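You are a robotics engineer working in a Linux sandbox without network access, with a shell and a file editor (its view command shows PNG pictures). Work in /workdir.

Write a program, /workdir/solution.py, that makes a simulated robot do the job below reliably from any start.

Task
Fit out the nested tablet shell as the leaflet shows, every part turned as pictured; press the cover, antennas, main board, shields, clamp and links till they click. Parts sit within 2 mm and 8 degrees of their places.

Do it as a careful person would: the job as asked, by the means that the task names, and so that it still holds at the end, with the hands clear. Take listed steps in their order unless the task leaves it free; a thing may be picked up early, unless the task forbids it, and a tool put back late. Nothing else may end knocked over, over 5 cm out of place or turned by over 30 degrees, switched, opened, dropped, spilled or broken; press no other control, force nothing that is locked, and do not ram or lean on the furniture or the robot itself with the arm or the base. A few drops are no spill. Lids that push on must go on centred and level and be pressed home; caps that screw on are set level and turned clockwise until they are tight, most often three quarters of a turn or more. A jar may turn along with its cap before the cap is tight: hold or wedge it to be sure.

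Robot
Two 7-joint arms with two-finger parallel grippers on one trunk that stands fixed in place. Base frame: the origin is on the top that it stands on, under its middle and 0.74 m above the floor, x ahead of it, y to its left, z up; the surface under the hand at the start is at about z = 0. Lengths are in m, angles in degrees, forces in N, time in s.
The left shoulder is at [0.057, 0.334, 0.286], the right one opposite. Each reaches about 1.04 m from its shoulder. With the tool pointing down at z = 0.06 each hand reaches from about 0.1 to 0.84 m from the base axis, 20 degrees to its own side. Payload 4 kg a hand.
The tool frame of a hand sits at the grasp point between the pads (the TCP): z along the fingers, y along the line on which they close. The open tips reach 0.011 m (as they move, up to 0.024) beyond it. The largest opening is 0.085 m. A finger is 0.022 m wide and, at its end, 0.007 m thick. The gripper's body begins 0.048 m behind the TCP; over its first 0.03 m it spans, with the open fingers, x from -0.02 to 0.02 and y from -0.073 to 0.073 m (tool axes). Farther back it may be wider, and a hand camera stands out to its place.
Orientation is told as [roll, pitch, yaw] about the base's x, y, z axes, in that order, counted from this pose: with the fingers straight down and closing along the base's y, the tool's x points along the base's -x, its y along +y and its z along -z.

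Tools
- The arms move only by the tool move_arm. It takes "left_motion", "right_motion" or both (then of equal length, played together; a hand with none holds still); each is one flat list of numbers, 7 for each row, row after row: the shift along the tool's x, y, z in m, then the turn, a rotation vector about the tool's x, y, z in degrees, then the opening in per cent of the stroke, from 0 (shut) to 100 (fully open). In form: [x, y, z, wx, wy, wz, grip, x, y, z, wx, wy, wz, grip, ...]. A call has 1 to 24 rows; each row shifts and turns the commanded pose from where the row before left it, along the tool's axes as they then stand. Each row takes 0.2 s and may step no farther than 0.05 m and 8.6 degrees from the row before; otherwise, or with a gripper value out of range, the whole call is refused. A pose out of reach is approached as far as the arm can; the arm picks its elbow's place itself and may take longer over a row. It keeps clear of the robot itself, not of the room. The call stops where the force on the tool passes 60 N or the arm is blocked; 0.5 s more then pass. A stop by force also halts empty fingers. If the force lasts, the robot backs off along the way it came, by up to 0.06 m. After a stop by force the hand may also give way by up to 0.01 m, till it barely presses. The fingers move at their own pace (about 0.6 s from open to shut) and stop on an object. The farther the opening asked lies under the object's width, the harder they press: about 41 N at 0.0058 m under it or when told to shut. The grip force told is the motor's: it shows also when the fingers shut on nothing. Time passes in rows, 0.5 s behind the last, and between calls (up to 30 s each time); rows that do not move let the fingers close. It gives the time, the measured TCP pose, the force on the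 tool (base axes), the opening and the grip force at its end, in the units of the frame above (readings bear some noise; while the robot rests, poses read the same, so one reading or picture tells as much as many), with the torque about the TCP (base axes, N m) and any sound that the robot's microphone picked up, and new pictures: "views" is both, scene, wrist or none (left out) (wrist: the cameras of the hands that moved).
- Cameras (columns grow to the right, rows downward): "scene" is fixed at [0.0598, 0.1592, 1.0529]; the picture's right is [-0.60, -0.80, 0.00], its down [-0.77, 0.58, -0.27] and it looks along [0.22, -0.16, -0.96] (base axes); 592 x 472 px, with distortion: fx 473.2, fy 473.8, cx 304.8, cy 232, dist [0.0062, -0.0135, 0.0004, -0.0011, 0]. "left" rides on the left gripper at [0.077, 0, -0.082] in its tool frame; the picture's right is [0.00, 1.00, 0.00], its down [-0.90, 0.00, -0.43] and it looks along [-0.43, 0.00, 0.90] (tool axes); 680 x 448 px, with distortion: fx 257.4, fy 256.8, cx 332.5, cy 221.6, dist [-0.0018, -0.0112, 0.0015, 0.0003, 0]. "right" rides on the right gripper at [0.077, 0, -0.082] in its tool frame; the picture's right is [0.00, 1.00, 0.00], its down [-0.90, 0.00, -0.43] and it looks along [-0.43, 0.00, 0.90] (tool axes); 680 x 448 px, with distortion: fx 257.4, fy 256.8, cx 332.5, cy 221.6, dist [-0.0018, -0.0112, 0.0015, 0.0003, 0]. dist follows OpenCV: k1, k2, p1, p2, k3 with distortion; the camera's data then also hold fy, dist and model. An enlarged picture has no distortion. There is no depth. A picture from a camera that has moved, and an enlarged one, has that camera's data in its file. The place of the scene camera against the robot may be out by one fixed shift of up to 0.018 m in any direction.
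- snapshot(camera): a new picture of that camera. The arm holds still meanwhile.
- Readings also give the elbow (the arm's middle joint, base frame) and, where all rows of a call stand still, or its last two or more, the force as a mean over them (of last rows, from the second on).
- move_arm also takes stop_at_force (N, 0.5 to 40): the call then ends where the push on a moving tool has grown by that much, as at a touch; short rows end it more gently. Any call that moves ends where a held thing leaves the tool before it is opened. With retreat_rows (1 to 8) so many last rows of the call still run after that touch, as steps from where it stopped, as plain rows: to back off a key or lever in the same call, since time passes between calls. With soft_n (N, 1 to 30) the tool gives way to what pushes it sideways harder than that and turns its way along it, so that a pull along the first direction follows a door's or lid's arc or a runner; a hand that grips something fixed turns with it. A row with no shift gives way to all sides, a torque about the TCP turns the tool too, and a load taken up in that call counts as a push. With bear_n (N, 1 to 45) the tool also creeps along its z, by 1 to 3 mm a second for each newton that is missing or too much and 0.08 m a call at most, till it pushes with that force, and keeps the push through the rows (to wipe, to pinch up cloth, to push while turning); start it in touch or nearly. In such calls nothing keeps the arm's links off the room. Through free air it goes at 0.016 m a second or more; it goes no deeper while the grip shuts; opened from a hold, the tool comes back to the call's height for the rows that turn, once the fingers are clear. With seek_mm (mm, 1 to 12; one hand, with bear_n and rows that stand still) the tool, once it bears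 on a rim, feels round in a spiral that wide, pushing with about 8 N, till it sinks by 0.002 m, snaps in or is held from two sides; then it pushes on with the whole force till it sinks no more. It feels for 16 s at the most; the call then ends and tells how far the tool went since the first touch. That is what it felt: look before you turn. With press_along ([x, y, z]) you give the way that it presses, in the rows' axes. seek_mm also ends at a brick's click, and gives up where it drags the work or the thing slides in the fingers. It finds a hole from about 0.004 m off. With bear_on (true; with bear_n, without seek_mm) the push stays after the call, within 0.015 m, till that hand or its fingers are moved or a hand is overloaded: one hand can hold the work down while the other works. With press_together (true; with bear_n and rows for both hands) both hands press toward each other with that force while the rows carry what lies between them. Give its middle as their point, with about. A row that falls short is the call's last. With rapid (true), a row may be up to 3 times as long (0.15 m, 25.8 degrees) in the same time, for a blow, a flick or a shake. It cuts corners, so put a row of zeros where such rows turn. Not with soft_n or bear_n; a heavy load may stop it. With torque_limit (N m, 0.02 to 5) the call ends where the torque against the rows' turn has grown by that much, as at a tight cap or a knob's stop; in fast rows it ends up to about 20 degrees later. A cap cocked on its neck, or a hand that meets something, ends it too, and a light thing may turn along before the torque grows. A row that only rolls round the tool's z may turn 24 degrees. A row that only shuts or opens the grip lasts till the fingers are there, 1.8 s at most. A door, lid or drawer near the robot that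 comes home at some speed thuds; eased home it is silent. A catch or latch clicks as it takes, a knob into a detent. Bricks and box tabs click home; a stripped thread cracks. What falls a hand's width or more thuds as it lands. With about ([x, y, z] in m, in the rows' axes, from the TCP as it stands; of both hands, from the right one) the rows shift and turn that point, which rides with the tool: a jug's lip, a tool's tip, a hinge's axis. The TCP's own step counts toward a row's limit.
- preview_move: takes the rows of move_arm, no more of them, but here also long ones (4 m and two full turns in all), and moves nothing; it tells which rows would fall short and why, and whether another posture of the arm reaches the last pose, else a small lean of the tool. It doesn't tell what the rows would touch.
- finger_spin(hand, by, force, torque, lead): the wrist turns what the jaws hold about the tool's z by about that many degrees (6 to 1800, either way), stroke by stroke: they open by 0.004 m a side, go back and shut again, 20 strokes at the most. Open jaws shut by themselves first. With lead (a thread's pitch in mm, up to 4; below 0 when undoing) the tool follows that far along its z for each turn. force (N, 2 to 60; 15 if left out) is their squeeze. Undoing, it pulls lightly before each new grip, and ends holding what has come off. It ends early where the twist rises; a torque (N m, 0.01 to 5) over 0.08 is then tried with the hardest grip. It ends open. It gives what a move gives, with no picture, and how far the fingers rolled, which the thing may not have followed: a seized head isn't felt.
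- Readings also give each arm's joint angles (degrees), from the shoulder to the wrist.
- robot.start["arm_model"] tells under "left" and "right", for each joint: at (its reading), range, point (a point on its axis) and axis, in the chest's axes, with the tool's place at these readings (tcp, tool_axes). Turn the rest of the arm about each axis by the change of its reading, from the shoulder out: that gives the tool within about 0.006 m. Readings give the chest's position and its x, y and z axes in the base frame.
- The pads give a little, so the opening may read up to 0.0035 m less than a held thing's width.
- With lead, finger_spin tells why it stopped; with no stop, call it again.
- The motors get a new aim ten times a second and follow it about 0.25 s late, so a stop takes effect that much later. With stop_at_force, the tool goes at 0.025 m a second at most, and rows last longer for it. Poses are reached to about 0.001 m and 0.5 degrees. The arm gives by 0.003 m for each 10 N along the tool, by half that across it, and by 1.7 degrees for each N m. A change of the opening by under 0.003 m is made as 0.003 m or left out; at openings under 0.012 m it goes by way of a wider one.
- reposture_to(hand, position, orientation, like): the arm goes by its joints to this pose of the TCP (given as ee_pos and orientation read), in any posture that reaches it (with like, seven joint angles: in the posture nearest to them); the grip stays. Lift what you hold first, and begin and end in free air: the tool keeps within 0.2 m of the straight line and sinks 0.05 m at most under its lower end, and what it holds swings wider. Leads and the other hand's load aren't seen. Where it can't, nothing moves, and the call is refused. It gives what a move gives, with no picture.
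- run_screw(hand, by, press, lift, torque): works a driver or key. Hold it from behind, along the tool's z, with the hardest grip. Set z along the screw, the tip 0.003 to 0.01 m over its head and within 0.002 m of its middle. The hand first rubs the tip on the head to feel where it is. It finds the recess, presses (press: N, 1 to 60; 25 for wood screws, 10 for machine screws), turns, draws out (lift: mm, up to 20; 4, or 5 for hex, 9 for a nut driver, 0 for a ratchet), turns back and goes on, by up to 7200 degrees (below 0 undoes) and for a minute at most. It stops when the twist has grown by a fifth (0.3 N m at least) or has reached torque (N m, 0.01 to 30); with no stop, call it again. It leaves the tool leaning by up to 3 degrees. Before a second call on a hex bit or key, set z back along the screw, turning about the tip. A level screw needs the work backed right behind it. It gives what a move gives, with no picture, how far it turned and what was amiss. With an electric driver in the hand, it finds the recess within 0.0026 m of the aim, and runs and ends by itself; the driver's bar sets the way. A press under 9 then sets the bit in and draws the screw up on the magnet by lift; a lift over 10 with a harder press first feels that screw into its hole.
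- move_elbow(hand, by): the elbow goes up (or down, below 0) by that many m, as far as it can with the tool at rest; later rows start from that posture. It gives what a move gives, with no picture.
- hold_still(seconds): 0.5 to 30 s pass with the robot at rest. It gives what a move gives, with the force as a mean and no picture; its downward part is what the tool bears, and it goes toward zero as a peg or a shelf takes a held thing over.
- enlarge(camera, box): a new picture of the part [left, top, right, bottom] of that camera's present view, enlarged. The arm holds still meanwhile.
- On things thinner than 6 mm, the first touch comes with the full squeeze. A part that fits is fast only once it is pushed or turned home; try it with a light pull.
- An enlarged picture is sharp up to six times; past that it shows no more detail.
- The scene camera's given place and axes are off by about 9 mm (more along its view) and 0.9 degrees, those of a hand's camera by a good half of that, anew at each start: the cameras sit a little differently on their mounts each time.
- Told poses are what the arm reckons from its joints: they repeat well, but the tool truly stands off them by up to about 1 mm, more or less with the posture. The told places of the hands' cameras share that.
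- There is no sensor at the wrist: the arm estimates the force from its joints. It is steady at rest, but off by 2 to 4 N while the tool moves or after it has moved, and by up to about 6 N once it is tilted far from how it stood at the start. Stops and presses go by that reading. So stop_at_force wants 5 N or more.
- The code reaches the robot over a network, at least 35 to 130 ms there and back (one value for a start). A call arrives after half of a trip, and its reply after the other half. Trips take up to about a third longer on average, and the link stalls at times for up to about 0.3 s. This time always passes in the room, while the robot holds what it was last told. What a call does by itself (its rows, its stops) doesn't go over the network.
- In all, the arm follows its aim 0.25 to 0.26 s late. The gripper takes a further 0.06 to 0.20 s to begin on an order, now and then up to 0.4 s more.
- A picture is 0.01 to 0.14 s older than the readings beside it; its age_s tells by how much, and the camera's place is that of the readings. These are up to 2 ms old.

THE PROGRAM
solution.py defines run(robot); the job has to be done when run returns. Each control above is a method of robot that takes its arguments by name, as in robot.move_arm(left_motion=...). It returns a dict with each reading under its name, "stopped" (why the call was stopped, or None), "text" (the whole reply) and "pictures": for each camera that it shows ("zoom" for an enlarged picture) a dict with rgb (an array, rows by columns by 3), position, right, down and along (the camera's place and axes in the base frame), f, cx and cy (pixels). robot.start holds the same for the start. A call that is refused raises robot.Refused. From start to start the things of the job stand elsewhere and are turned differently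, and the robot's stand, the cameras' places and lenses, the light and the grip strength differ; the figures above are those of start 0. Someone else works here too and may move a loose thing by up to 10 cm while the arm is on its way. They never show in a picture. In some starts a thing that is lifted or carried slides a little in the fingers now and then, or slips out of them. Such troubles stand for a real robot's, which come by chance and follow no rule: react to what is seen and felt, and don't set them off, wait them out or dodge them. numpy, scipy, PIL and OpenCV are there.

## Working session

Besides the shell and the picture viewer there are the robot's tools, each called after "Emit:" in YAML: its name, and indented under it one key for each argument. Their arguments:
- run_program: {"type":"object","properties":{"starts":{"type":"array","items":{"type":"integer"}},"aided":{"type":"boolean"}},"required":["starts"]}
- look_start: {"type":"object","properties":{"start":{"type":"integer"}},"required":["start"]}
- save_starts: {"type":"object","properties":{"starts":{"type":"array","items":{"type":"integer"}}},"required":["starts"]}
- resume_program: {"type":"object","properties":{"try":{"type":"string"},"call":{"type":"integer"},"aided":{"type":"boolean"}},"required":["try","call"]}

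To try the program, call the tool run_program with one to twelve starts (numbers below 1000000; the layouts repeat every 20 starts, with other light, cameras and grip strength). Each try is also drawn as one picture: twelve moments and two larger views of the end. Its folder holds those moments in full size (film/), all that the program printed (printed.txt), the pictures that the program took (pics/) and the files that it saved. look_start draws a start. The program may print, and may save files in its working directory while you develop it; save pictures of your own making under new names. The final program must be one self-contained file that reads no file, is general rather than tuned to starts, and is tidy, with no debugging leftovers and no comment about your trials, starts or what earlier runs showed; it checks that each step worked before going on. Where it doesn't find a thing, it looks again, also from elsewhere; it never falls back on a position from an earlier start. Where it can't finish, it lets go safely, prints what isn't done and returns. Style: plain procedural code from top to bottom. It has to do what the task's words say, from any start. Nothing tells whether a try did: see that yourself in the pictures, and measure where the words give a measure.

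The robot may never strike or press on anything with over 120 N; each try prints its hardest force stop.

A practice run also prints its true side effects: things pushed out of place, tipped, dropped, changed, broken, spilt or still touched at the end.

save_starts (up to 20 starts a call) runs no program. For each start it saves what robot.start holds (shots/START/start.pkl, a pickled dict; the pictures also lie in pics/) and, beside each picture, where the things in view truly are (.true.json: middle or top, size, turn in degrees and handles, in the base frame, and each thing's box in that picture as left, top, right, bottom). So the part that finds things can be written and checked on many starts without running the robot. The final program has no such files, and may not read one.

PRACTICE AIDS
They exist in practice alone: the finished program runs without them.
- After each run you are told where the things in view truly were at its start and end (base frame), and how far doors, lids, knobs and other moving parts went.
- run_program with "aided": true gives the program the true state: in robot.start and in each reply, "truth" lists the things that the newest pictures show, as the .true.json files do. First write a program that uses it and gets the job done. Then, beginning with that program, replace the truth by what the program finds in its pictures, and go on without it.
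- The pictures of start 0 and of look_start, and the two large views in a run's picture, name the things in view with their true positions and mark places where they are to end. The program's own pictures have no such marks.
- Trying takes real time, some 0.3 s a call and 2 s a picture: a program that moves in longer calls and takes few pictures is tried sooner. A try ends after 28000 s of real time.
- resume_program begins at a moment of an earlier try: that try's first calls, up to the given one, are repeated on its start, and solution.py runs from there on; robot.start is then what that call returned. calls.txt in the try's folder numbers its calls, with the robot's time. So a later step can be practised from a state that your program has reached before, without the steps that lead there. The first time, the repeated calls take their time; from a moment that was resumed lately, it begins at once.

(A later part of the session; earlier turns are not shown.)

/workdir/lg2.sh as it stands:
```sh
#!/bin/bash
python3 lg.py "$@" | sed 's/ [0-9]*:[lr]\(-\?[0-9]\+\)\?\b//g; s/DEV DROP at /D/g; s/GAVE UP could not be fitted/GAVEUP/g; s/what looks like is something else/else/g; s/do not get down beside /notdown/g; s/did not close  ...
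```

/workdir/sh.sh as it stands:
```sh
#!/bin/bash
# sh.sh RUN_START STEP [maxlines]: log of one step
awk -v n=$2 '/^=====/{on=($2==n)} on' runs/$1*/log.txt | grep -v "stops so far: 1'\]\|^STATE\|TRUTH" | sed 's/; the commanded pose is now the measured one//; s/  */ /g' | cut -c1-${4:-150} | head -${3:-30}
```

Emit:
run_program:
  starts: [121,123,124,128,130,137,122,125,126,139,133,134]

```text
start 121: the program ran to its end; ended at 1453 s after 1300 calls; force stops 0; side effects: none; picture: runs/045_start121/film.png
truly, at the start (base frame, m): kitted charging board middle [0.366, -0.322, 0.015], turned 72.0 degrees; vibration motor middle [0.226, -0.143, 0.016], turned -108.0 degrees; headphone jack middle [0.206, -0.203, 0.016], turned 164.0 degrees; volume key block middle [0.227, -0.292, 0.016], turned -22.0 degrees; rear camera middle [0.193, 0.344, 0.016], turned -77.0 degrees; front camera middle [0.182, 0.427, 0.016], turned -91.0 degrees; battery cell middle [0.336, -0.174, 0.015], turned -106.0 degrees; speaker box middle [0.279, -0.128, 0.016], turned -105.0 degrees; battery cell middle [0.296, -0.291, 0.015], turned -110.0 degrees; speaker box middle [0.263, -0.186, 0.016], turned -16.0 degrees; port cover middle [0.241, -0.24, 0.015], turned -111.0 degrees; ribbon clamp middle [0.225, 0.471, 0.016], turned -87.0 degrees; main board middle [0.33, 0.351, 0.015], turned -81.0 degrees; large shield middle [0.35, 0.43, 0.012], turned 7.0 degrees; small shield middle [0.342, 0.497, 0.012], turned -86.0 degrees; antenna middle [0.244, 0.336, 0.016], turned -80.0 degrees
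truly, at the end (base frame, m): kitted charging board middle [0.27, -0.022, 0.015], turned 90.0 degrees; vibration motor middle [0.208, 0.032, 0.016], turned -108.0 degrees; headphone jack middle [0.333, 0.032, 0.016], turned -89.0 degrees; volume key block middle [0.333, 0.096, 0.016], turned -90.0 degrees; rear camera middle [0.329, 0.176, 0.017], turned -90.0 degrees; front camera middle [0.211, 0.175, 0.017], turned -90.0 degrees; battery cell middle [0.239, 0.061, 0.016], turned -90.0 degrees; speaker box middle [0.323, -0.011, 0.016], turned -90.0 degrees; battery cell middle [0.301, 0.061, 0.016], turned -90.0 degrees; speaker box middle [0.217, -0.01, 0.016], turned -90.0 degrees; port cover middle [0.27, -0.029, 0.018], turned -90.0 degrees; ribbon clamp middle [0.27, 0.117, 0.017], turned 90.0 degrees; main board middle [0.27, 0.153, 0.017], turned -90.0 degrees; large shield middle [0.294, 0.156, 0.019], turned 90.0 degrees; small shield middle [0.248, 0.156, 0.019], turned -90.0 degrees; antenna middle [0.211, 0.142, 0.016], turned -90.0 degrees

start 123: the program ran to its end; ended at 1674 s after 1483 calls; force stops 0; side effects: none; picture: runs/045_start123/film.png
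truly, at the start (base frame, m): kitted charging board middle [0.343, -0.611, 0.015], turned 84.0 degrees; vibration motor middle [0.169, -0.465, 0.016], turned -96.0 degrees; headphone jack middle [0.162, -0.529, 0.016], turned 176.0 degrees; volume key block middle [0.201, -0.611, 0.016], turned -10.0 degrees; rear camera middle [0.103, 0.074, 0.016], turned -102.0 degrees; front camera middle [0.129, 0.154, 0.016], turned -116.0 degrees; battery cell middle [0.283, -0.472, 0.015], turned -94.0 degrees; speaker box middle [0.217, -0.44, 0.016], turned -93.0 degrees; battery cell middle [0.268, -0.595, 0.015], turned -98.0 degrees; speaker box middle [0.214, -0.5, 0.016], turned -4.0 degrees; port cover middle [0.204, -0.557, 0.015], turned -99.0 degrees; ribbon clamp middle [0.186, 0.175, 0.016], turned -112.0 degrees; main board middle [0.23, 0.022, 0.015], turned -106.0 degrees; large shield middle [0.282, 0.085, 0.012], turned -18.0 degrees; small shield middle [0.303, 0.15, 0.012], turned -111.0 degrees; antenna middle [0.146, 0.046, 0.016], turned -105.0 degrees
truly, at the end (base frame, m): kitted charging board middle [0.27, -0.322, 0.015], turned 90.0 degrees; vibration motor middle [0.208, -0.267, 0.016], turned -98.0 degrees; headphone jack middle [0.333, -0.268, 0.016], turned -90.0 degrees; volume key block middle [0.333, -0.204, 0.016], turned -90.0 degrees; rear camera middle [0.329, -0.124, 0.017], turned -90.0 degrees; front camera middle [0.211, -0.124, 0.017], turned -90.0 degrees; battery cell middle [0.24, -0.238, 0.016], turned -90.0 degrees; speaker box middle [0.323, -0.31, 0.016], turned -90.0 degrees; battery cell middle [0.302, -0.239, 0.016], turned -90.0 degrees; speaker box middle [0.217, -0.31, 0.016], turned 90.0 degrees; port cover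 middle [0.271, -0.328, 0.018], turned -90.0 degrees; ribbon clamp middle [0.27, -0.183, 0.017], turned -89.0 degrees; main board middle [0.27, -0.147, 0.017], turned -90.0 degrees; large shield middle [0.294, -0.144, 0.019], turned -90.0 degrees; small shield middle [0.248, -0.144, 0.019], turned -90.0 degrees; antenna middle [0.211, -0.158, 0.016], turned -90.0 degrees

start 124: the program ran to its end; ended at 1521 s after 1293 calls; force stops 0; side effects: none; picture: runs/045_start124/film.png
truly, at the start (base frame, m): kitted charging board middle [0.421, -0.283, 0.015], turned 89.0 degrees; vibration motor middle [0.235, -0.153, 0.016], turned -91.0 degrees; headphone jack middle [0.233, -0.217, 0.016], turned -179.0 degrees; volume key block middle [0.279, -0.295, 0.016], turned -5.0 degrees; rear camera middle [0.188, 0.399, 0.016], turned -98.0 degrees; front camera middle [0.208, 0.481, 0.016], turned -112.0 degrees; battery cell middle [0.349, -0.15, 0.015], turned -89.0 degrees; speaker box middle [0.281, -0.123, 0.016], turned -88.0 degrees; battery cell middle [0.345, -0.274, 0.015], turned -93.0 degrees; speaker box middle [0.282, -0.183, 0.016], turned 1.0 degrees; port cover middle [0.277, -0.241, 0.015], turned -94.0 degrees; ribbon clamp middle [0.264, 0.506, 0.016], turned -108.0 degrees; main board middle [0.318, 0.356, 0.015], turned -102.0 degrees; large shield middle [0.366, 0.423, 0.012], turned -14.0 degrees; small shield middle [0.382, 0.489, 0.012], turned -107.0 degrees; antenna middle [0.233, 0.373, 0.016], turned -101.0 degrees
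truly, at the end (base frame, m): kitted charging board middle [0.27, 0.028, 0.015], turned 90.0 degrees; vibration motor middle [0.208, 0.081, 0.016], turned -92.0 degrees; headphone jack middle [0.333, 0.081, 0.016], turned -90.0 degrees; volume key block middle [0.333, 0.146, 0.016], turned -90.0 degrees; rear camera middle [0.329, 0.226, 0.017], turned -90.0 degrees; front camera middle [0.211, 0.226, 0.017], turned -89.0 degrees; battery cell middle [0.301, 0.111, 0.016], turned -90.0 degrees; speaker box middle [0.323, 0.04, 0.016], turned -90.0 degrees; battery cell middle [0.239, 0.111, 0.016], turned -90.0 degrees; speaker box middle [0.217, 0.04, 0.016], turned 90.0 degrees; port cover middle [0.27, 0.022, 0.018], turned -90.0 degrees; ribbon clamp middle [0.27, 0.167, 0.017], turned -90.0 degrees; main board middle [0.27, 0.203, 0.017], turned -90.0 degrees; large shield middle [0.294, 0.206, 0.019], turned -90.0 degrees; small shield middle [0.248, 0.206, 0.019], turned -90.0 degrees; antenna middle [0.211, 0.192, 0.016], turned -90.0 degrees

start 128: the program ran to its end; ended at 1942 s after 1422 calls; force stops 0; side effects: none; picture: runs/045_start128/film.png
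truly, at the start (base frame, m): vibration motor middle [0.08, -0.568, 0.016], turned -59.0 degrees; headphone jack middle [0.112, -0.623, 0.016], turned -147.0 degrees; volume key block middle [0.193, -0.665, 0.016], turned 27.0 degrees; rear camera middle [0.176, -0.015, 0.016], turned -69.0 degrees; front camera middle [0.155, 0.066, 0.016], turned -83.0 degrees; battery cell middle [0.175, -0.505, 0.015], turned -57.0 degrees; speaker box middle [0.104, -0.519, 0.016], turned -56.0 degrees; battery cell middle [0.238, -0.612, 0.015], turned -61.0 degrees; speaker box middle [0.136, -0.569, 0.016], turned 33.0 degrees; port cover middle [0.163, -0.62, 0.015], turned -62.0 degrees; ribbon clamp middle [0.192, 0.115, 0.016], turned -79.0 degrees; main board middle [0.311, 0.009, 0.015], turned -73.0 degrees; large shield middle [0.321, 0.091, 0.012], turned 15.0 degrees; small shield middle [0.304, 0.156, 0.012], turned -78.0 degrees; antenna middle [0.228, -0.016, 0.016], turned -72.0 degrees; battery link middle [0.259, 0.079, 0.014], turned -71.0 degrees
truly, at the end (base frame, m): kitted charging board middle [0.27, -0.323, 0.015], turned 90.0 degrees; headphone jack middle [0.333, -0.268, 0.016], turned -90.0 degrees; volume key block middle [0.333, -0.204, 0.016], turned -90.0 degrees; rear camera middle [0.329, -0.124, 0.017], turned -91.0 degrees; front camera middle [0.211, -0.124, 0.017], turned -90.0 degrees; battery cell middle [0.186, -0.492, 0.015], turned -71.0 degrees; speaker box middle [0.217, -0.31, 0.016], turned 90.0 degrees; battery cell middle [0.235, -0.526, 0.013], turned -67.0 degrees; speaker box middle [0.323, -0.31, 0.016], turned 90.0 degrees; port cover middle [0.27, -0.328, 0.018], turned -89.0 degrees; ribbon clamp middle [0.27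, -0.183, 0.017], turned -90.0 degrees; main board middle [0.27, -0.147, 0.017], turned -90.0 degrees; large shield middle [0.294, -0.144, 0.019], turned 90.0 degrees; small shield middle [0.248, -0.144, 0.019], turned -90.0 degrees; antenna middle [0.329, -0.158, 0.016], turned -90.0 degrees; battery link middle [0.259, 0.079, 0.014], turned -71.0 degrees

start 130: the program ran to its end; ended at 1496 s after 1280 calls; force stops 0; side effects: none; picture: runs/045_start130/film.png
truly, at the start (base frame, m): kitted charging board middle [0.364, -0.115, 0.015], turned 116.0 degrees; vibration motor middle [0.139, -0.083, 0.016], turned -64.0 degrees; headphone jack middle [0.166, -0.141, 0.016], turned -152.0 degrees; volume key block middle [0.243, -0.19, 0.016], turned 22.0 degrees; rear camera middle [0.227, 0.442, 0.016], turned -74.0 degrees; front camera middle [0.211, 0.524, 0.016], turned -88.0 degrees; battery cell middle [0.239, -0.029, 0.015], turned -62.0 degrees; speaker box middle [0.167, -0.035, 0.016], turned -61.0 degrees; battery cell middle [0.292, -0.141, 0.015], turned -66.0 degrees; speaker box middle [0.195, -0.088, 0.016], turned 28.0 degrees; port cover middle [0.217, -0.142, 0.015], turned -67.0 degrees; ribbon clamp middle [0.252, 0.57, 0.016], turned -84.0 degrees; main board middle [0.363, 0.457, 0.015], turned -78.0 degrees; large shield middle [0.379, 0.537, 0.012], turned 10.0 degrees; small shield middle [0.367, 0.604, 0.012], turned -83.0 degrees; antenna middle [0.278, 0.437, 0.016], turned -77.0 degrees
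truly, at the end (base frame, m): kitted charging board middle [0.32, 0.128, 0.015], turned 91.0 degrees; vibration motor middle [0.258, 0.182, 0.016], turned -66.0 degrees; headphone jack middle [0.383, 0.182, 0.016], turned -90.0 degrees; volume key block middle [0.383, 0.246, 0.016], turned -90.0 degrees; rear camera middle [0.379, 0.327, 0.017], turned -90.0 degrees; front camera middle [0.261, 0.326, 0.017], turned -90.0 degrees; battery cell middle [0.351, 0.211, 0.016], turned -90.0 degrees; speaker box middle [0.267, 0.14, 0.016], turned -90.0 degrees; battery cell middle [0.289, 0.212, 0.016], turned -90.0 degrees; speaker box middle [0.373, 0.14, 0.016], turned 90.0 degrees; port cover middle [0.32, 0.122, 0.018], turned -90.0 degrees; ribbon clamp middle [0.32, 0.268, 0.017], turned -90.0 degrees; main board middle [0.32, 0.304, 0.017], turned -90.0 degrees; large shield middle [0.344, 0.307, 0.019], turned 90.0 degrees; small shield middle [0.298, 0.306, 0.019], turned -90.0 degrees; antenna middle [0.261, 0.293, 0.016], turned -90.0 degrees

start 137: the program ran to its end; ended at 1842 s after 1561 calls; force stops 1, the hardest at 60 N; side effects: none; picture: runs/045_start137/film.png
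truly, at the start (base frame, m): kitted charging board middle [0.367, -0.315, 0.015], turned 68.0 degrees; vibration motor middle [0.242, -0.125, 0.016], turned -112.0 degrees; headphone jack middle [0.216, -0.183, 0.016], turned 160.0 degrees; volume key block middle [0.23, -0.273, 0.016], turned -26.0 degrees; rear camera middle [0.257, 0.374, 0.016], turned -85.0 degrees; front camera middle [0.259, 0.458, 0.016], turned -99.0 degrees; battery cell middle [0.349, -0.164, 0.015], turned -110.0 degrees; speaker box middle [0.296, -0.114, 0.016], turned -109.0 degrees; battery cell middle [0.3, -0.278, 0.015], turned -114.0 degrees; speaker box middle [0.275, -0.171, 0.016], turned -20.0 degrees; port cover middle [0.249, -0.223, 0.015], turned -115.0 degrees; ribbon clamp middle [0.308, 0.495, 0.016], turned -95.0 degrees; main board middle [0.394, 0.362, 0.015], turned -89.0 degrees; large shield middle [0.426, 0.437, 0.012], turned -1.0 degrees; small shield middle [0.427, 0.505, 0.012], turned -94.0 degrees; antenna middle [0.307, 0.359, 0.016], turned -88.0 degrees
truly, at the end (base frame, m): kitted charging board middle [0.32, 0.028, 0.015], turned 91.0 degrees; vibration motor middle [0.258, 0.082, 0.016], turned -108.0 degrees; headphone jack middle [0.383, 0.082, 0.016], turned -90.0 degrees; volume key block middle [0.383, 0.146, 0.016], turned 90.0 degrees; rear camera middle [0.379, 0.226, 0.017], turned -90.0 degrees; front camera middle [0.261, 0.226, 0.017], turned -89.0 degrees; battery cell middle [0.351, 0.111, 0.016], turned -90.0 degrees; speaker box middle [0.373, 0.04, 0.016], turned -90.0 degrees; battery cell middle [0.289, 0.111, 0.016], turned -90.0 degrees; speaker box middle [0.267, 0.04, 0.016], turned -90.0 degrees; port cover middle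 [0.32, 0.022, 0.018], turned -91.0 degrees; ribbon clamp middle [0.32, 0.167, 0.017], turned -90.0 degrees; main board middle [0.32, 0.203, 0.017], turned -90.0 degrees; large shield middle [0.344, 0.206, 0.019], turned 90.0 degrees; small shield middle [0.298, 0.206, 0.019], turned -90.0 degrees; antenna middle [0.379, 0.192, 0.016], turned -90.0 degrees

start 122: the program ran to its end; ended at 1469 s after 1281 calls; force stops 0; side effects: none; picture: runs/045_start122/film.png
truly, at the start (base frame, m): kitted charging board middle [0.389, -0.379, 0.015], turned 95.0 degrees; vibration motor middle [0.191, -0.266, 0.016], turned -85.0 degrees; headphone jack middle [0.195, -0.33, 0.016], turned -173.0 degrees; volume key block middle [0.248, -0.404, 0.016], turned 1.0 degrees; rear camera middle [0.278, 0.333, 0.016], turned -94.0 degrees; front camera middle [0.293, 0.416, 0.016], turned -108.0 degrees; battery cell middle [0.304, -0.253, 0.015], turned -83.0 degrees; speaker box middle [0.234, -0.233, 0.016], turned -82.0 degrees; battery cell middle [0.312, -0.377, 0.015], turned -87.0 degrees; speaker box middle [0.241, -0.292, 0.016], turned 7.0 degrees; port cover middle [0.242, -0.35, 0.015], turned -88.0 degrees; ribbon clamp middle [0.347, 0.445, 0.016], turned -104.0 degrees; main board middle [0.411, 0.299, 0.015], turned -98.0 degrees; large shield middle [0.454, 0.369, 0.012], turned -10.0 degrees; small shield middle [0.466, 0.436, 0.012], turned -103.0 degrees; antenna middle [0.325, 0.311, 0.016], turned -97.0 degrees
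truly, at the end (base frame, m): kitted charging board middle [0.32, -0.072, 0.015], turned 91.0 degrees; vibration motor middle [0.258, -0.018, 0.016], turned 66.0 degrees; headphone jack middle [0.383, -0.018, 0.016], turned -90.0 degrees; volume key block middle [0.383, 0.046, 0.016], turned -90.0 degrees; rear camera middle [0.379, 0.126, 0.017], turned -89.0 degrees; front camera middle [0.261, 0.126, 0.017], turned -90.0 degrees; battery cell middle [0.289, 0.011, 0.016], turned -90.0 degrees; speaker box middle [0.373, -0.06, 0.016], turned -90.0 degrees; battery cell middle [0.351, 0.011, 0.016], turned -90.0 degrees; speaker box middle [0.267, -0.06, 0.016], turned 90.0 degrees; port cover middle [0.32, -0.078, 0.018], turned -90.0 degrees; ribbon clamp middle [0.32, 0.067, 0.017], turned -90.0 degrees; main board middle [0.32, 0.103, 0.017], turned -90.0 degrees; large shield middle [0.344, 0.106, 0.019], turned 90.0 degrees; small shield middle [0.298, 0.106, 0.019], turned -90.0 degrees; antenna middle [0.379, 0.092, 0.016], turned -90.0 degrees

start 125: the program ran to its end; ended at 1442 s after 1277 calls; force stops 0; side effects: none; picture: runs/045_start125/film.png
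truly, at the start (base frame, m): kitted charging board middle [0.337, -0.37, 0.015], turned 76.0 degrees; rear camera middle [0.201, 0.278, 0.016], turned -94.0 degrees; front camera middle [0.215, 0.361, 0.016], turned -108.0 degrees; battery cell middle [0.298, -0.224, 0.015], turned -102.0 degrees; speaker box middle [0.238, -0.182, 0.016], turned -101.0 degrees; battery cell middle [0.266, -0.344, 0.015], turned -106.0 degrees; speaker box middle [0.225, -0.241, 0.016], turned -12.0 degrees; port cover middle [0.208, -0.296, 0.015], turned -107.0 degrees; ribbon clamp middle [0.269, 0.39, 0.016], turned -104.0 degrees; main board middle [0.334, 0.245, 0.015], turned -98.0 degrees; large shield middle [0.377, 0.315, 0.012], turned -10.0 degrees; small shield middle [0.388, 0.382, 0.012], turned -103.0 degrees; antenna middle [0.248, 0.256, 0.016], turned -97.0 degrees; battery link middle [0.315, 0.33, 0.014], turned -96.0 degrees; antenna middle [0.256, 0.318, 0.016], turned -12.0 degrees; battery link middle [0.328, 0.401, 0.014], turned -105.0 degrees
truly, at the end (base frame, m): kitted charging board middle [0.321, -0.072, 0.015], turned 91.0 degrees; vibration motor middle [0.258, -0.018, 0.016], turned -102.0 degrees; headphone jack middle [0.383, -0.018, 0.016], turned -89.0 degrees; volume key block middle [0.383, 0.046, 0.016], turned -89.0 degrees; rear camera middle [0.379, 0.126, 0.017], turned -90.0 degrees; front camera middle [0.261, 0.126, 0.017], turned -89.0 degrees; battery cell middle [0.29, 0.011, 0.016], turned -90.0 degrees; speaker box middle [0.373, -0.06, 0.016], turned -90.0 degrees; battery cell middle [0.352, 0.011, 0.016], turned -90.0 degrees; speaker box middle [0.267, -0.06, 0.016], turned -90.0 degrees; port cover middle [0.32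, -0.078, 0.018], turned -90.0 degrees; ribbon clamp middle [0.32, 0.067, 0.017], turned -90.0 degrees; main board middle [0.32, 0.103, 0.017], turned -90.0 degrees; large shield middle [0.344, 0.106, 0.019], turned -90.0 degrees; small shield middle [0.298, 0.106, 0.019], turned -90.0 degrees; antenna middle [0.261, 0.092, 0.016], turned -90.0 degrees

start 126: the program ran to its end; ended at 1473 s after 1305 calls; force stops 0; side effects: none; picture: runs/045_start126/film.png
truly, at the start (base frame, m): kitted charging board middle [0.397, -0.349, 0.015], turned 116.0 degrees; vibration motor middle [0.172, -0.317, 0.016], turned -64.0 degrees; headphone jack middle [0.199, -0.375, 0.016], turned -152.0 degrees; volume key block middle [0.276, -0.424, 0.016], turned 22.0 degrees; rear camera middle [0.229, 0.325, 0.016], turned -99.0 degrees; front camera middle [0.25, 0.406, 0.016], turned -113.0 degrees; battery cell middle [0.272, -0.263, 0.015], turned -62.0 degrees; speaker box middle [0.2, -0.27, 0.016], turned -61.0 degrees; battery cell middle [0.325, -0.375, 0.015], turned -66.0 degrees; speaker box middle [0.228, -0.323, 0.016], turned 28.0 degrees; port cover middle [0.25, -0.376, 0.015], turned -67.0 degrees; ribbon clamp middle [0.307, 0.43, 0.016], turned -109.0 degrees; main board middle [0.358, 0.28, 0.015], turned -103.0 degrees; large shield middle [0.407, 0.345, 0.012], turned -15.0 degrees; small shield middle [0.425, 0.411, 0.012], turned -108.0 degrees; antenna middle [0.273, 0.298, 0.016], turned -102.0 degrees
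truly, at the end (base frame, m): kitted charging board middle [0.32, -0.073, 0.015], turned 90.0 degrees; vibration motor middle [0.258, -0.018, 0.016], turned 91.0 degrees; headphone jack middle [0.383, -0.018, 0.016], turned -90.0 degrees; volume key block middle [0.383, 0.046, 0.016], turned -90.0 degrees; rear camera middle [0.379, 0.126, 0.017], turned -90.0 degrees; front camera middle [0.261, 0.126, 0.017], turned -90.0 degrees; battery cell middle [0.289, 0.011, 0.016], turned -90.0 degrees; speaker box middle [0.373, -0.06, 0.016], turned -90.0 degrees; battery cell middle [0.351, 0.011, 0.016], turned -90.0 degrees; speaker box middle [0.267, -0.06, 0.016], turned 90.0 degrees; port cover middle [0.32, -0.079, 0.018], turned -90.0 degrees; ribbon clamp middle [0.32, 0.067, 0.017], turned -90.0 degrees; main board middle [0.32, 0.103, 0.017], turned -90.0 degrees; large shield middle [0.344, 0.106, 0.019], turned 91.0 degrees; small shield middle [0.298, 0.106, 0.019], turned -90.0 degrees; antenna middle [0.379, 0.092, 0.016], turned -90.0 degrees

start 139: the program ran to its end; ended at 1535 s after 1338 calls; force stops 0; side effects: none; picture: runs/045_start139/film.png
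truly, at the start (base frame, m): kitted charging board middle [0.378, -0.379, 0.015], turned 100.0 degrees; volume key block middle [0.241, -0.417, 0.016], turned 6.0 degrees; rear camera middle [0.185, 0.284, 0.016], turned -73.0 degrees; front camera middle [0.169, 0.366, 0.016], turned -87.0 degrees; battery cell middle [0.283, -0.261, 0.015], turned -78.0 degrees; speaker box middle [0.211, -0.248, 0.016], turned -77.0 degrees; battery cell middle [0.302, -0.384, 0.015], turned -82.0 degrees; speaker box middle [0.223, -0.306, 0.016], turned 12.0 degrees; port cover middle [0.23, -0.364, 0.015], turned -83.0 degrees; ribbon clamp middle [0.208, 0.413, 0.016], turned -83.0 degrees; main board middle [0.321, 0.3, 0.015], turned -77.0 degrees; large shield middle [0.336, 0.38, 0.012], turned 11.0 degrees; small shield middle [0.323, 0.447, 0.012], turned -82.0 degrees; antenna middle [0.236, 0.279, 0.016], turned -76.0 degrees; battery link middle [0.273, 0.373, 0.014], turned -75.0 degrees; antenna middle [0.223, 0.34, 0.016], turned 9.0 degrees
truly, at the end (base frame, m): kitted charging board middle [0.32, -0.072, 0.015], turned 90.0 degrees; vibration motor middle [0.258, -0.018, 0.016], turned 76.0 degrees; headphone jack middle [0.383, -0.018, 0.016], turned -92.0 degrees; volume key block middle [0.383, 0.046, 0.016], turned -90.0 degrees; rear camera middle [0.379, 0.126, 0.017], turned -180.0 degrees; front camera middle [0.261, 0.127, 0.017], turned -90.0 degrees; battery cell middle [0.289, 0.011, 0.016], turned -90.0 degrees; speaker box middle [0.373, -0.06, 0.016], turned -90.0 degrees; battery cell middle [0.351, 0.011, 0.016], turned -90.0 degrees; speaker box middle [0.267, -0.059, 0.016], turned -90.0 degrees; port cover middle [0.32, -0.078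, 0.018], turned -90.0 degrees; ribbon clamp middle [0.32, 0.067, 0.017], turned -90.0 degrees; main board middle [0.32, 0.103, 0.017], turned -90.0 degrees; large shield middle [0.344, 0.106, 0.019], turned 90.0 degrees; small shield middle [0.298, 0.106, 0.019], turned -90.0 degrees; antenna middle [0.261, 0.092, 0.016], turned -90.0 degrees

start 133: the program ran to its end; ended at 1372 s after 1233 calls; force stops 0; side effects: none; picture: runs/045_start133/film.png
truly, at the start (base frame, m): kitted charging board middle [0.426, -0.327, 0.015], turned 94.0 degrees; vibration motor middle [0.229, -0.213, 0.016], turned -86.0 degrees; headphone jack middle [0.233, -0.277, 0.016], turned -174.0 degrees; volume key block middle [0.286, -0.351, 0.016], turned 0.0 degrees; rear camera middle [0.248, 0.275, 0.016], turned -83.0 degrees; front camera middle [0.246, 0.359, 0.016], turned -97.0 degrees; battery cell middle [0.342, -0.201, 0.015], turned -84.0 degrees; speaker box middle [0.272, -0.18, 0.016], turned -83.0 degrees; battery cell middle [0.35, -0.324, 0.015], turned -88.0 degrees; speaker box middle [0.279, -0.24, 0.016], turned 6.0 degrees; port cover middle [0.279, -0.298, 0.015], turned -89.0 degrees; ribbon clamp middle [0.294, 0.398, 0.016], turned -93.0 degrees; main board middle [0.385, 0.267, 0.015], turned -87.0 degrees; large shield middle [0.413, 0.344, 0.012], turned 1.0 degrees; small shield middle [0.412, 0.412, 0.012], turned -92.0 degrees; antenna middle [0.298, 0.262, 0.016], turned -86.0 degrees
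truly, at the end (base frame, m): kitted charging board middle [0.32, -0.072, 0.015], turned 90.0 degrees; vibration motor middle [0.258, -0.018, 0.016], turned -86.0 degrees; headphone jack middle [0.383, -0.018, 0.016], turned -89.0 degrees; volume key block middle [0.383, 0.046, 0.016], turned -90.0 degrees; rear camera middle [0.379, 0.126, 0.017], turned -90.0 degrees; front camera middle [0.261, 0.126, 0.017], turned -90.0 degrees; battery cell middle [0.289, 0.011, 0.016], turned -90.0 degrees; speaker box middle [0.267, -0.06, 0.016], turned -90.0 degrees; battery cell middle [0.351, 0.011, 0.016], turned -90.0 degrees; speaker box middle [0.373, -0.06, 0.016], turned 90.0 degrees; port cover middle [0.32, -0.078, 0.018], turned -90.0 degrees; ribbon clamp middle [0.32, 0.067, 0.017], turned -90.0 degrees; main board middle [0.32, 0.103, 0.017], turned -90.0 degrees; large shield middle [0.344, 0.106, 0.019], turned 90.0 degrees; small shield middle [0.298, 0.106, 0.019], turned -91.0 degrees; antenna middle [0.379, 0.092, 0.016], turned -90.0 degrees

start 134: the program ran to its end; ended at 1524 s after 1392 calls; force stops 0; side effects: none; picture: runs/045_start134/film.png
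truly, at the start (base frame, m): kitted charging board middle [0.458, -0.349, 0.015], turned 93.0 degrees; vibration motor middle [0.264, -0.23, 0.016], turned -87.0 degrees; headphone jack middle [0.267, -0.294, 0.016], turned -175.0 degrees; volume key block middle [0.317, -0.369, 0.016], turned -1.0 degrees; rear camera middle [0.195, 0.228, 0.016], turned -70.0 degrees; front camera middle [0.174, 0.31, 0.016], turned -84.0 degrees; battery cell middle [0.378, -0.22, 0.015], turned -85.0 degrees; speaker box middle [0.309, -0.198, 0.016], turned -84.0 degrees; battery cell middle [0.382, -0.344, 0.015], turned -89.0 degrees; speaker box middle [0.314, -0.258, 0.016], turned 5.0 degrees; port cover middle [0.313, -0.316, 0.015], turned -90.0 degrees; ribbon clamp middle [0.212, 0.358, 0.016], turned -80.0 degrees; main board middle [0.33, 0.252, 0.015], turned -74.0 degrees; large shield middle [0.341, 0.333, 0.012], turned 14.0 degrees; small shield middle [0.324, 0.399, 0.012], turned -79.0 degrees; antenna middle [0.247, 0.227, 0.016], turned -73.0 degrees
truly, at the end (base frame, m): kitted charging board middle [0.321, -0.072, 0.015], turned 91.0 degrees; vibration motor middle [0.258, -0.018, 0.016], turned -87.0 degrees; headphone jack middle [0.383, -0.018, 0.016], turned -90.0 degrees; volume key block middle [0.383, 0.046, 0.016], turned -90.0 degrees; rear camera middle [0.379, 0.126, 0.017], turned -91.0 degrees; front camera middle [0.261, 0.126, 0.017], turned -90.0 degrees; battery cell middle [0.29, 0.011, 0.016], turned -90.0 degrees; speaker box middle [0.373, -0.06, 0.016], turned -90.0 degrees; battery cell middle [0.352, 0.011, 0.016], turned -90.0 degrees; speaker box middle [0.267, -0.06, 0.016], turned 90.0 degrees; port cover middle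 [0.32, -0.078, 0.018], turned -90.0 degrees; ribbon clamp middle [0.32, 0.067, 0.017], turned -90.0 degrees; main board middle [0.32, 0.103, 0.017], turned -90.0 degrees; large shield middle [0.344, 0.106, 0.019], turned 90.0 degrees; small shield middle [0.298, 0.106, 0.019], turned -90.0 degrees; antenna middle [0.261, 0.092, 0.016], turned -90.0 degrees
```

```bash
cd /workdir; ./lg2.sh 045 2>&1 | head -80; for d in runs/045*; do echo $d $(grep -h "All parts\|Stopped\|CRASH\|END" $d/log.txt | cut -c1-200); done
```

```text
## 045_start121 cannot 0 elbow 6 
 8: l-25 <REST [ 19 -31 0] 0> l ok
 18: l ok <RECHECK 2> ok <RECHECK 3> ok <RECHECK 4> ok <RECHECK 5> ok <RECHECK 6> ok <RECHECK 7> ok <RECHECK 8> ok <END real 2259s>
## 045_start122 cannot 6 elbow 8 
 5: l-10 <REST [19 31 0] 0> l ok
 18: l ok <RECHECK 2> ok <RECHECK 3> ok <RECHECK 4> ok <RECHECK 5> ok <RECHECK 6> ok <RECHECK 7> ok <RECHECK 8> ok <END real 2315s>
## 045_start123 cannot 1 elbow 5 
 0: r-25 <NOT HOME> <DRAG [-0 0] -0> ok
 1: r-30 <SLID 8 4.0 sup0 0.19 sup 0.42 gap 29.9> ok
 2: r-15 <REST [19 31 0] 0> r ok
 5: r-10 <REST [19 31 0] 0> r ok
 16: r <REST [19 31 4] 0> l ok
 18: l [1258 l SLIP] <stopped> l <REST [ 19 -31 4] 0> l ok <RECHECK 2> ok <RECHECK 3> ok <RECHECK 4> ok <RECHECK 5> ok <RECHECK 6> ok <RECHECK 7> ok <RECHECK 8> ok <END real 2544s>
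## 045_start124 cannot 0 elbow 7 
 8: l-25 <REST [ 19 -31 0] 0> l ok
 18: l <REST [19 31 4] 0> r ok <RECHECK 2> ok <RECHECK 3> ok <RECHECK 4> ok <RECHECK 5> ok <RECHECK 6> ok <RECHECK 7> ok <RECHECK 8> ok <END real 2318s>
## 045_start125 cannot 0 elbow 2 
 6: r-25 <REST [19 31 0] 45> r ok
 18: l ok <RECHECK 2> ok <RECHECK 3> ok <RECHECK 4> ok <RECHECK 5> ok <RECHECK 6> ok <RECHECK 7> ok <RECHECK 8> ok <END real 2284s>
## 045_start126 cannot 0 elbow 7 
 2: l-10 <SLID 10 1.75 sup0 0.60 sup 0.79 gap 20.0> ok
 5: l10 <REST [19 31 0] -45> l ok
 18: l ok <RECHECK 2> ok <RECHECK 3> ok <RECHECK 4> ok <RECHECK 5> ok <RECHECK 6> ok <RECHECK 7> ok <RECHECK 8> ok <END real 2346s>
## 045_start128 cannot 0 elbow 8 
 6: r <REST [19 31 0] 45> [447 r SLIP] <stopped> r-15 <REST [ 19 -31 0] 38> <SLID 28 -2.0 sup0 0.44 sup 0.47 gap 5.5> <TURN>*2 l10 ok <RECHECK 2> ok <RECHECK 3> ok <RECHECK 4> ok <RECHECK 5> ok
 15: r [1098 r SLIP] <stopped> <DRAG [-24 9] 0> <notthere> <DRAG [-11 8] 0> <DRAG [-67 -12] 0> <notthere> <DRAG [-16 12] 0> r <noclose> <notthere>*3 <Stopped: could not be fitted Not done: battery cell, batter> <END real 2900s>
## 045_start130 cannot 0 elbow 9 
 18: l-10 ok <RECHECK 2> ok <RECHECK 3> ok <RECHECK 4> ok <RECHECK 5> ok <RECHECK 6> ok <RECHECK 7> ok <RECHECK 8> ok <END real 2407s>
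## 045_start133 cannot 0 elbow 6 
 7: l-15 <SLID 30 2.0 sup0 0.45 sup 0.74 gap 12.0> ok
 18: l ok <RECHECK 2> ok <RECHECK 3> ok <RECHECK 4> ok <RECHECK 5> ok <RECHECK 6> ok <RECHECK 7> ok <RECHECK 8> ok <END real 2280s>
## 045_start134 cannot 0 elbow 5 
 15: r [925 r SLIP] <stopped> r ok <RECHECK 2> ok <RECHECK 3> ok <RECHECK 4> ok <RECHECK 5> ok <RECHECK 6> ok <RECHECK 7> ok <RECHECK 8> ok
 18: r10 ok <RECHECK 2> ok <RECHECK 3> ok <RECHECK 4> ok <RECHECK 5> ok <RECHECK 6> ok <RECHECK 7> ok <RECHECK 8> ok <END real 2386s>
## 045_start137 cannot 0 elbow 9 
 0: r <SLID 2 1.5 sup0 0.59 sup 0.66 gap 44.2> ok
 6: l [451 l SLIP] <stopped> l ok <RECHECK 2> ok <RECHECK 3> ok <RECHECK 4> ok <RECHECK 5> ok
 16: l [1121 l SLIP] <stopped> l ok <RECHECK 6> ok <RECHECK 2> ok <RECHECK 3> ok <RECHECK 4> ok <RECHECK 5> ok <RECHECK 7> ok <RECHECK 8> ok <RECHECK 15> ok
 18: l [1404 l SLIP] ok <RECHECK 6> ok <RECHECK 2> ok <RECHECK 3> ok <RECHECK 4> ok <RECHECK 5> ok <RECHECK 7> [1530 r force on the tool passed its limit at 60 N ] ok <RECHECK 8> ok <END real 2635s>
## 045_start139 cannot 0 elbow 7 
 5: l-10 <REST [19 31 0] 0> l ok
 18: l10 ok <RECHECK 2> ok <RECHECK 3> ok <RECHECK 4> ok <RECHECK 5> ok <RECHECK 6> ok <RECHECK 7> ok <RECHECK 8> ok <END real 2399s>
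runs/045_start121 All parts are fitted. END real 2259s
runs/045_start122 All parts are fitted. END real 2315s
runs/045_start123 All parts are fitted. END real 2544s
runs/045_start124 All parts are fitted. END real 2318s
runs/045_start125 All parts are fitted. END real 2284s
runs/045_start126 All parts are fitted. END real 2346s
runs/045_start128 Stopped: the battery cell could not be fitted. Not done: battery cell, battery cell, battery link, battery link END real 2900s
runs/045_start130 All parts are fitted. END real 2407s
runs/045_start133 All parts are fitted. END real 2280s
runs/045_start134 All parts are fitted. END real 2386s
runs/045_start137 All parts are fitted. END real 2635s
runs/045_start139 All parts are fitted. END real 2399s
```

```bash
cd /workdir; ./sh.sh 045_start137 6 40 | grep -v "nudged\|push\|shell" | head -22;  grep -n -B12 -A6 "passed its limit" runs/045_start137/log.txt | cut -c1-170
```

```text
===== 6 volume keys
 exam#24 l sup 0.92/1 [403.8 -89.7] z 13.0 yaw 64 tilt 0.0 moved 0.5
 elbow reposture_to left [-46.0, 17.5, -39.8, 57.9, 11.4, 108.2, 10.6] -> [-20.7, 14.1, -0.3, 57.9, 0.4, 108.0, 20.7] t=562 
 carry left grip 90 0 [-0. -4.7 2.6] drop 0.2 d 638
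 conf#25 sup 0.73 [0.02 0.92]
 open 19.0 gap 24.0 sq 23.7 F [ 1.1 -0.1 0.4] t=575.4
 ## 451 move_arm t=580 ['stopped in row 12 (left hand): the held thing left the tool']
the left hand did not get through (stopped in row 12 (left hand): the held thing left the tool); trying again
 over#8 left at 213 -23 z 114
 exam#26 l sup 0.94/9 [267.7 -48.9] z 5.0 yaw -115 tilt 0.0 moved 8.6
 carry left grip 270 0 [-0. -4.7 2.6] drop 0.2 d 517
 conf#27 sup 0.67 [-0.12 -0.07]
 open 19.0 gap 24.0 sq 27.2 F [-0.9 0.9 0.4] t=624.5
 hold 28 0.0 sup0 0.65 sup 0.65 gap 24.0
 open 30.0 gap 30.1 sq 0.0 F [-0.6 0.1 0.6] t=648.5
 exam#29 l sup 0.94/1 [-15.4 62. ] z 13.0 yaw -0 tilt 0.0 moved 1.1
 INSEAT [ 0.23 -0.56 -0.4 ] -0.4 tilt 0.0
 hover left lean 0
 HOME
 RECHECK 2
 exam#30 l sup 0.99/1 [90.3 52.2] z 13.0 yaw -1 tilt 0.0 moved 0.8
 INSEAT [ 0.14 -0.23 -0.71] -0.6 tilt 0.0
588-  INSEAT [-0.06  0.33 -0.56] 0.0 tilt 0.0
589-   nudged 1 [ 0.51 -0.03  0.3 ] F [-1.8 -0.7 -0.5]
590-   hover left lean 0
591-   push [ 0.11 -0.03  1.7 ] F [-2.   0.7  4.9]
592-  HOME
593-  RECHECK 7
594-   exam#97 l sup 0.98/1  [-95.7 -59.2] z 13.0 yaw 2 tilt 0.0 moved 0.4
595-   shell 5 [ 0.25 -0.42 -0.12] 0.03
596-  INSEAT [ 0.02  0.22 -0.42] 1.8 tilt 0.0
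597-   elbow reposture_to left [-37.3, 15.5, -25.2, 57.6, 6.7, 107.9, 14.7] -> [-20.4, 14.2, 0.5, 57.8, -0.1, 108.1, 20.8] t=1794 
598-   nudged 3 [ 0.23  0.05 -0.1 ] F [2.4 1.5 0.2]
599-   hover right lean 0
600:   ## 1530 move_arm t=1806 ['stopped in row 5 (right hand): the force on the tool passed its limit at 60 N (the readings are from after the stop); the commanded pose 
601-   push [0.13 0.35 3.2 ] F [2.7 0.9 0.4]
602-  HOME
603-  RECHECK 8
604-   exam#98 r sup 0.94/1  [-95.7  58.6] z 13.0 yaw 0 tilt 0.0 moved 0.5
605-   shell 7 [ 0.53 -0.36 -0.  ] 0.05
606-  INSEAT [-0.17  0.05 -0.5 ] 0.4 tilt 0.0
```

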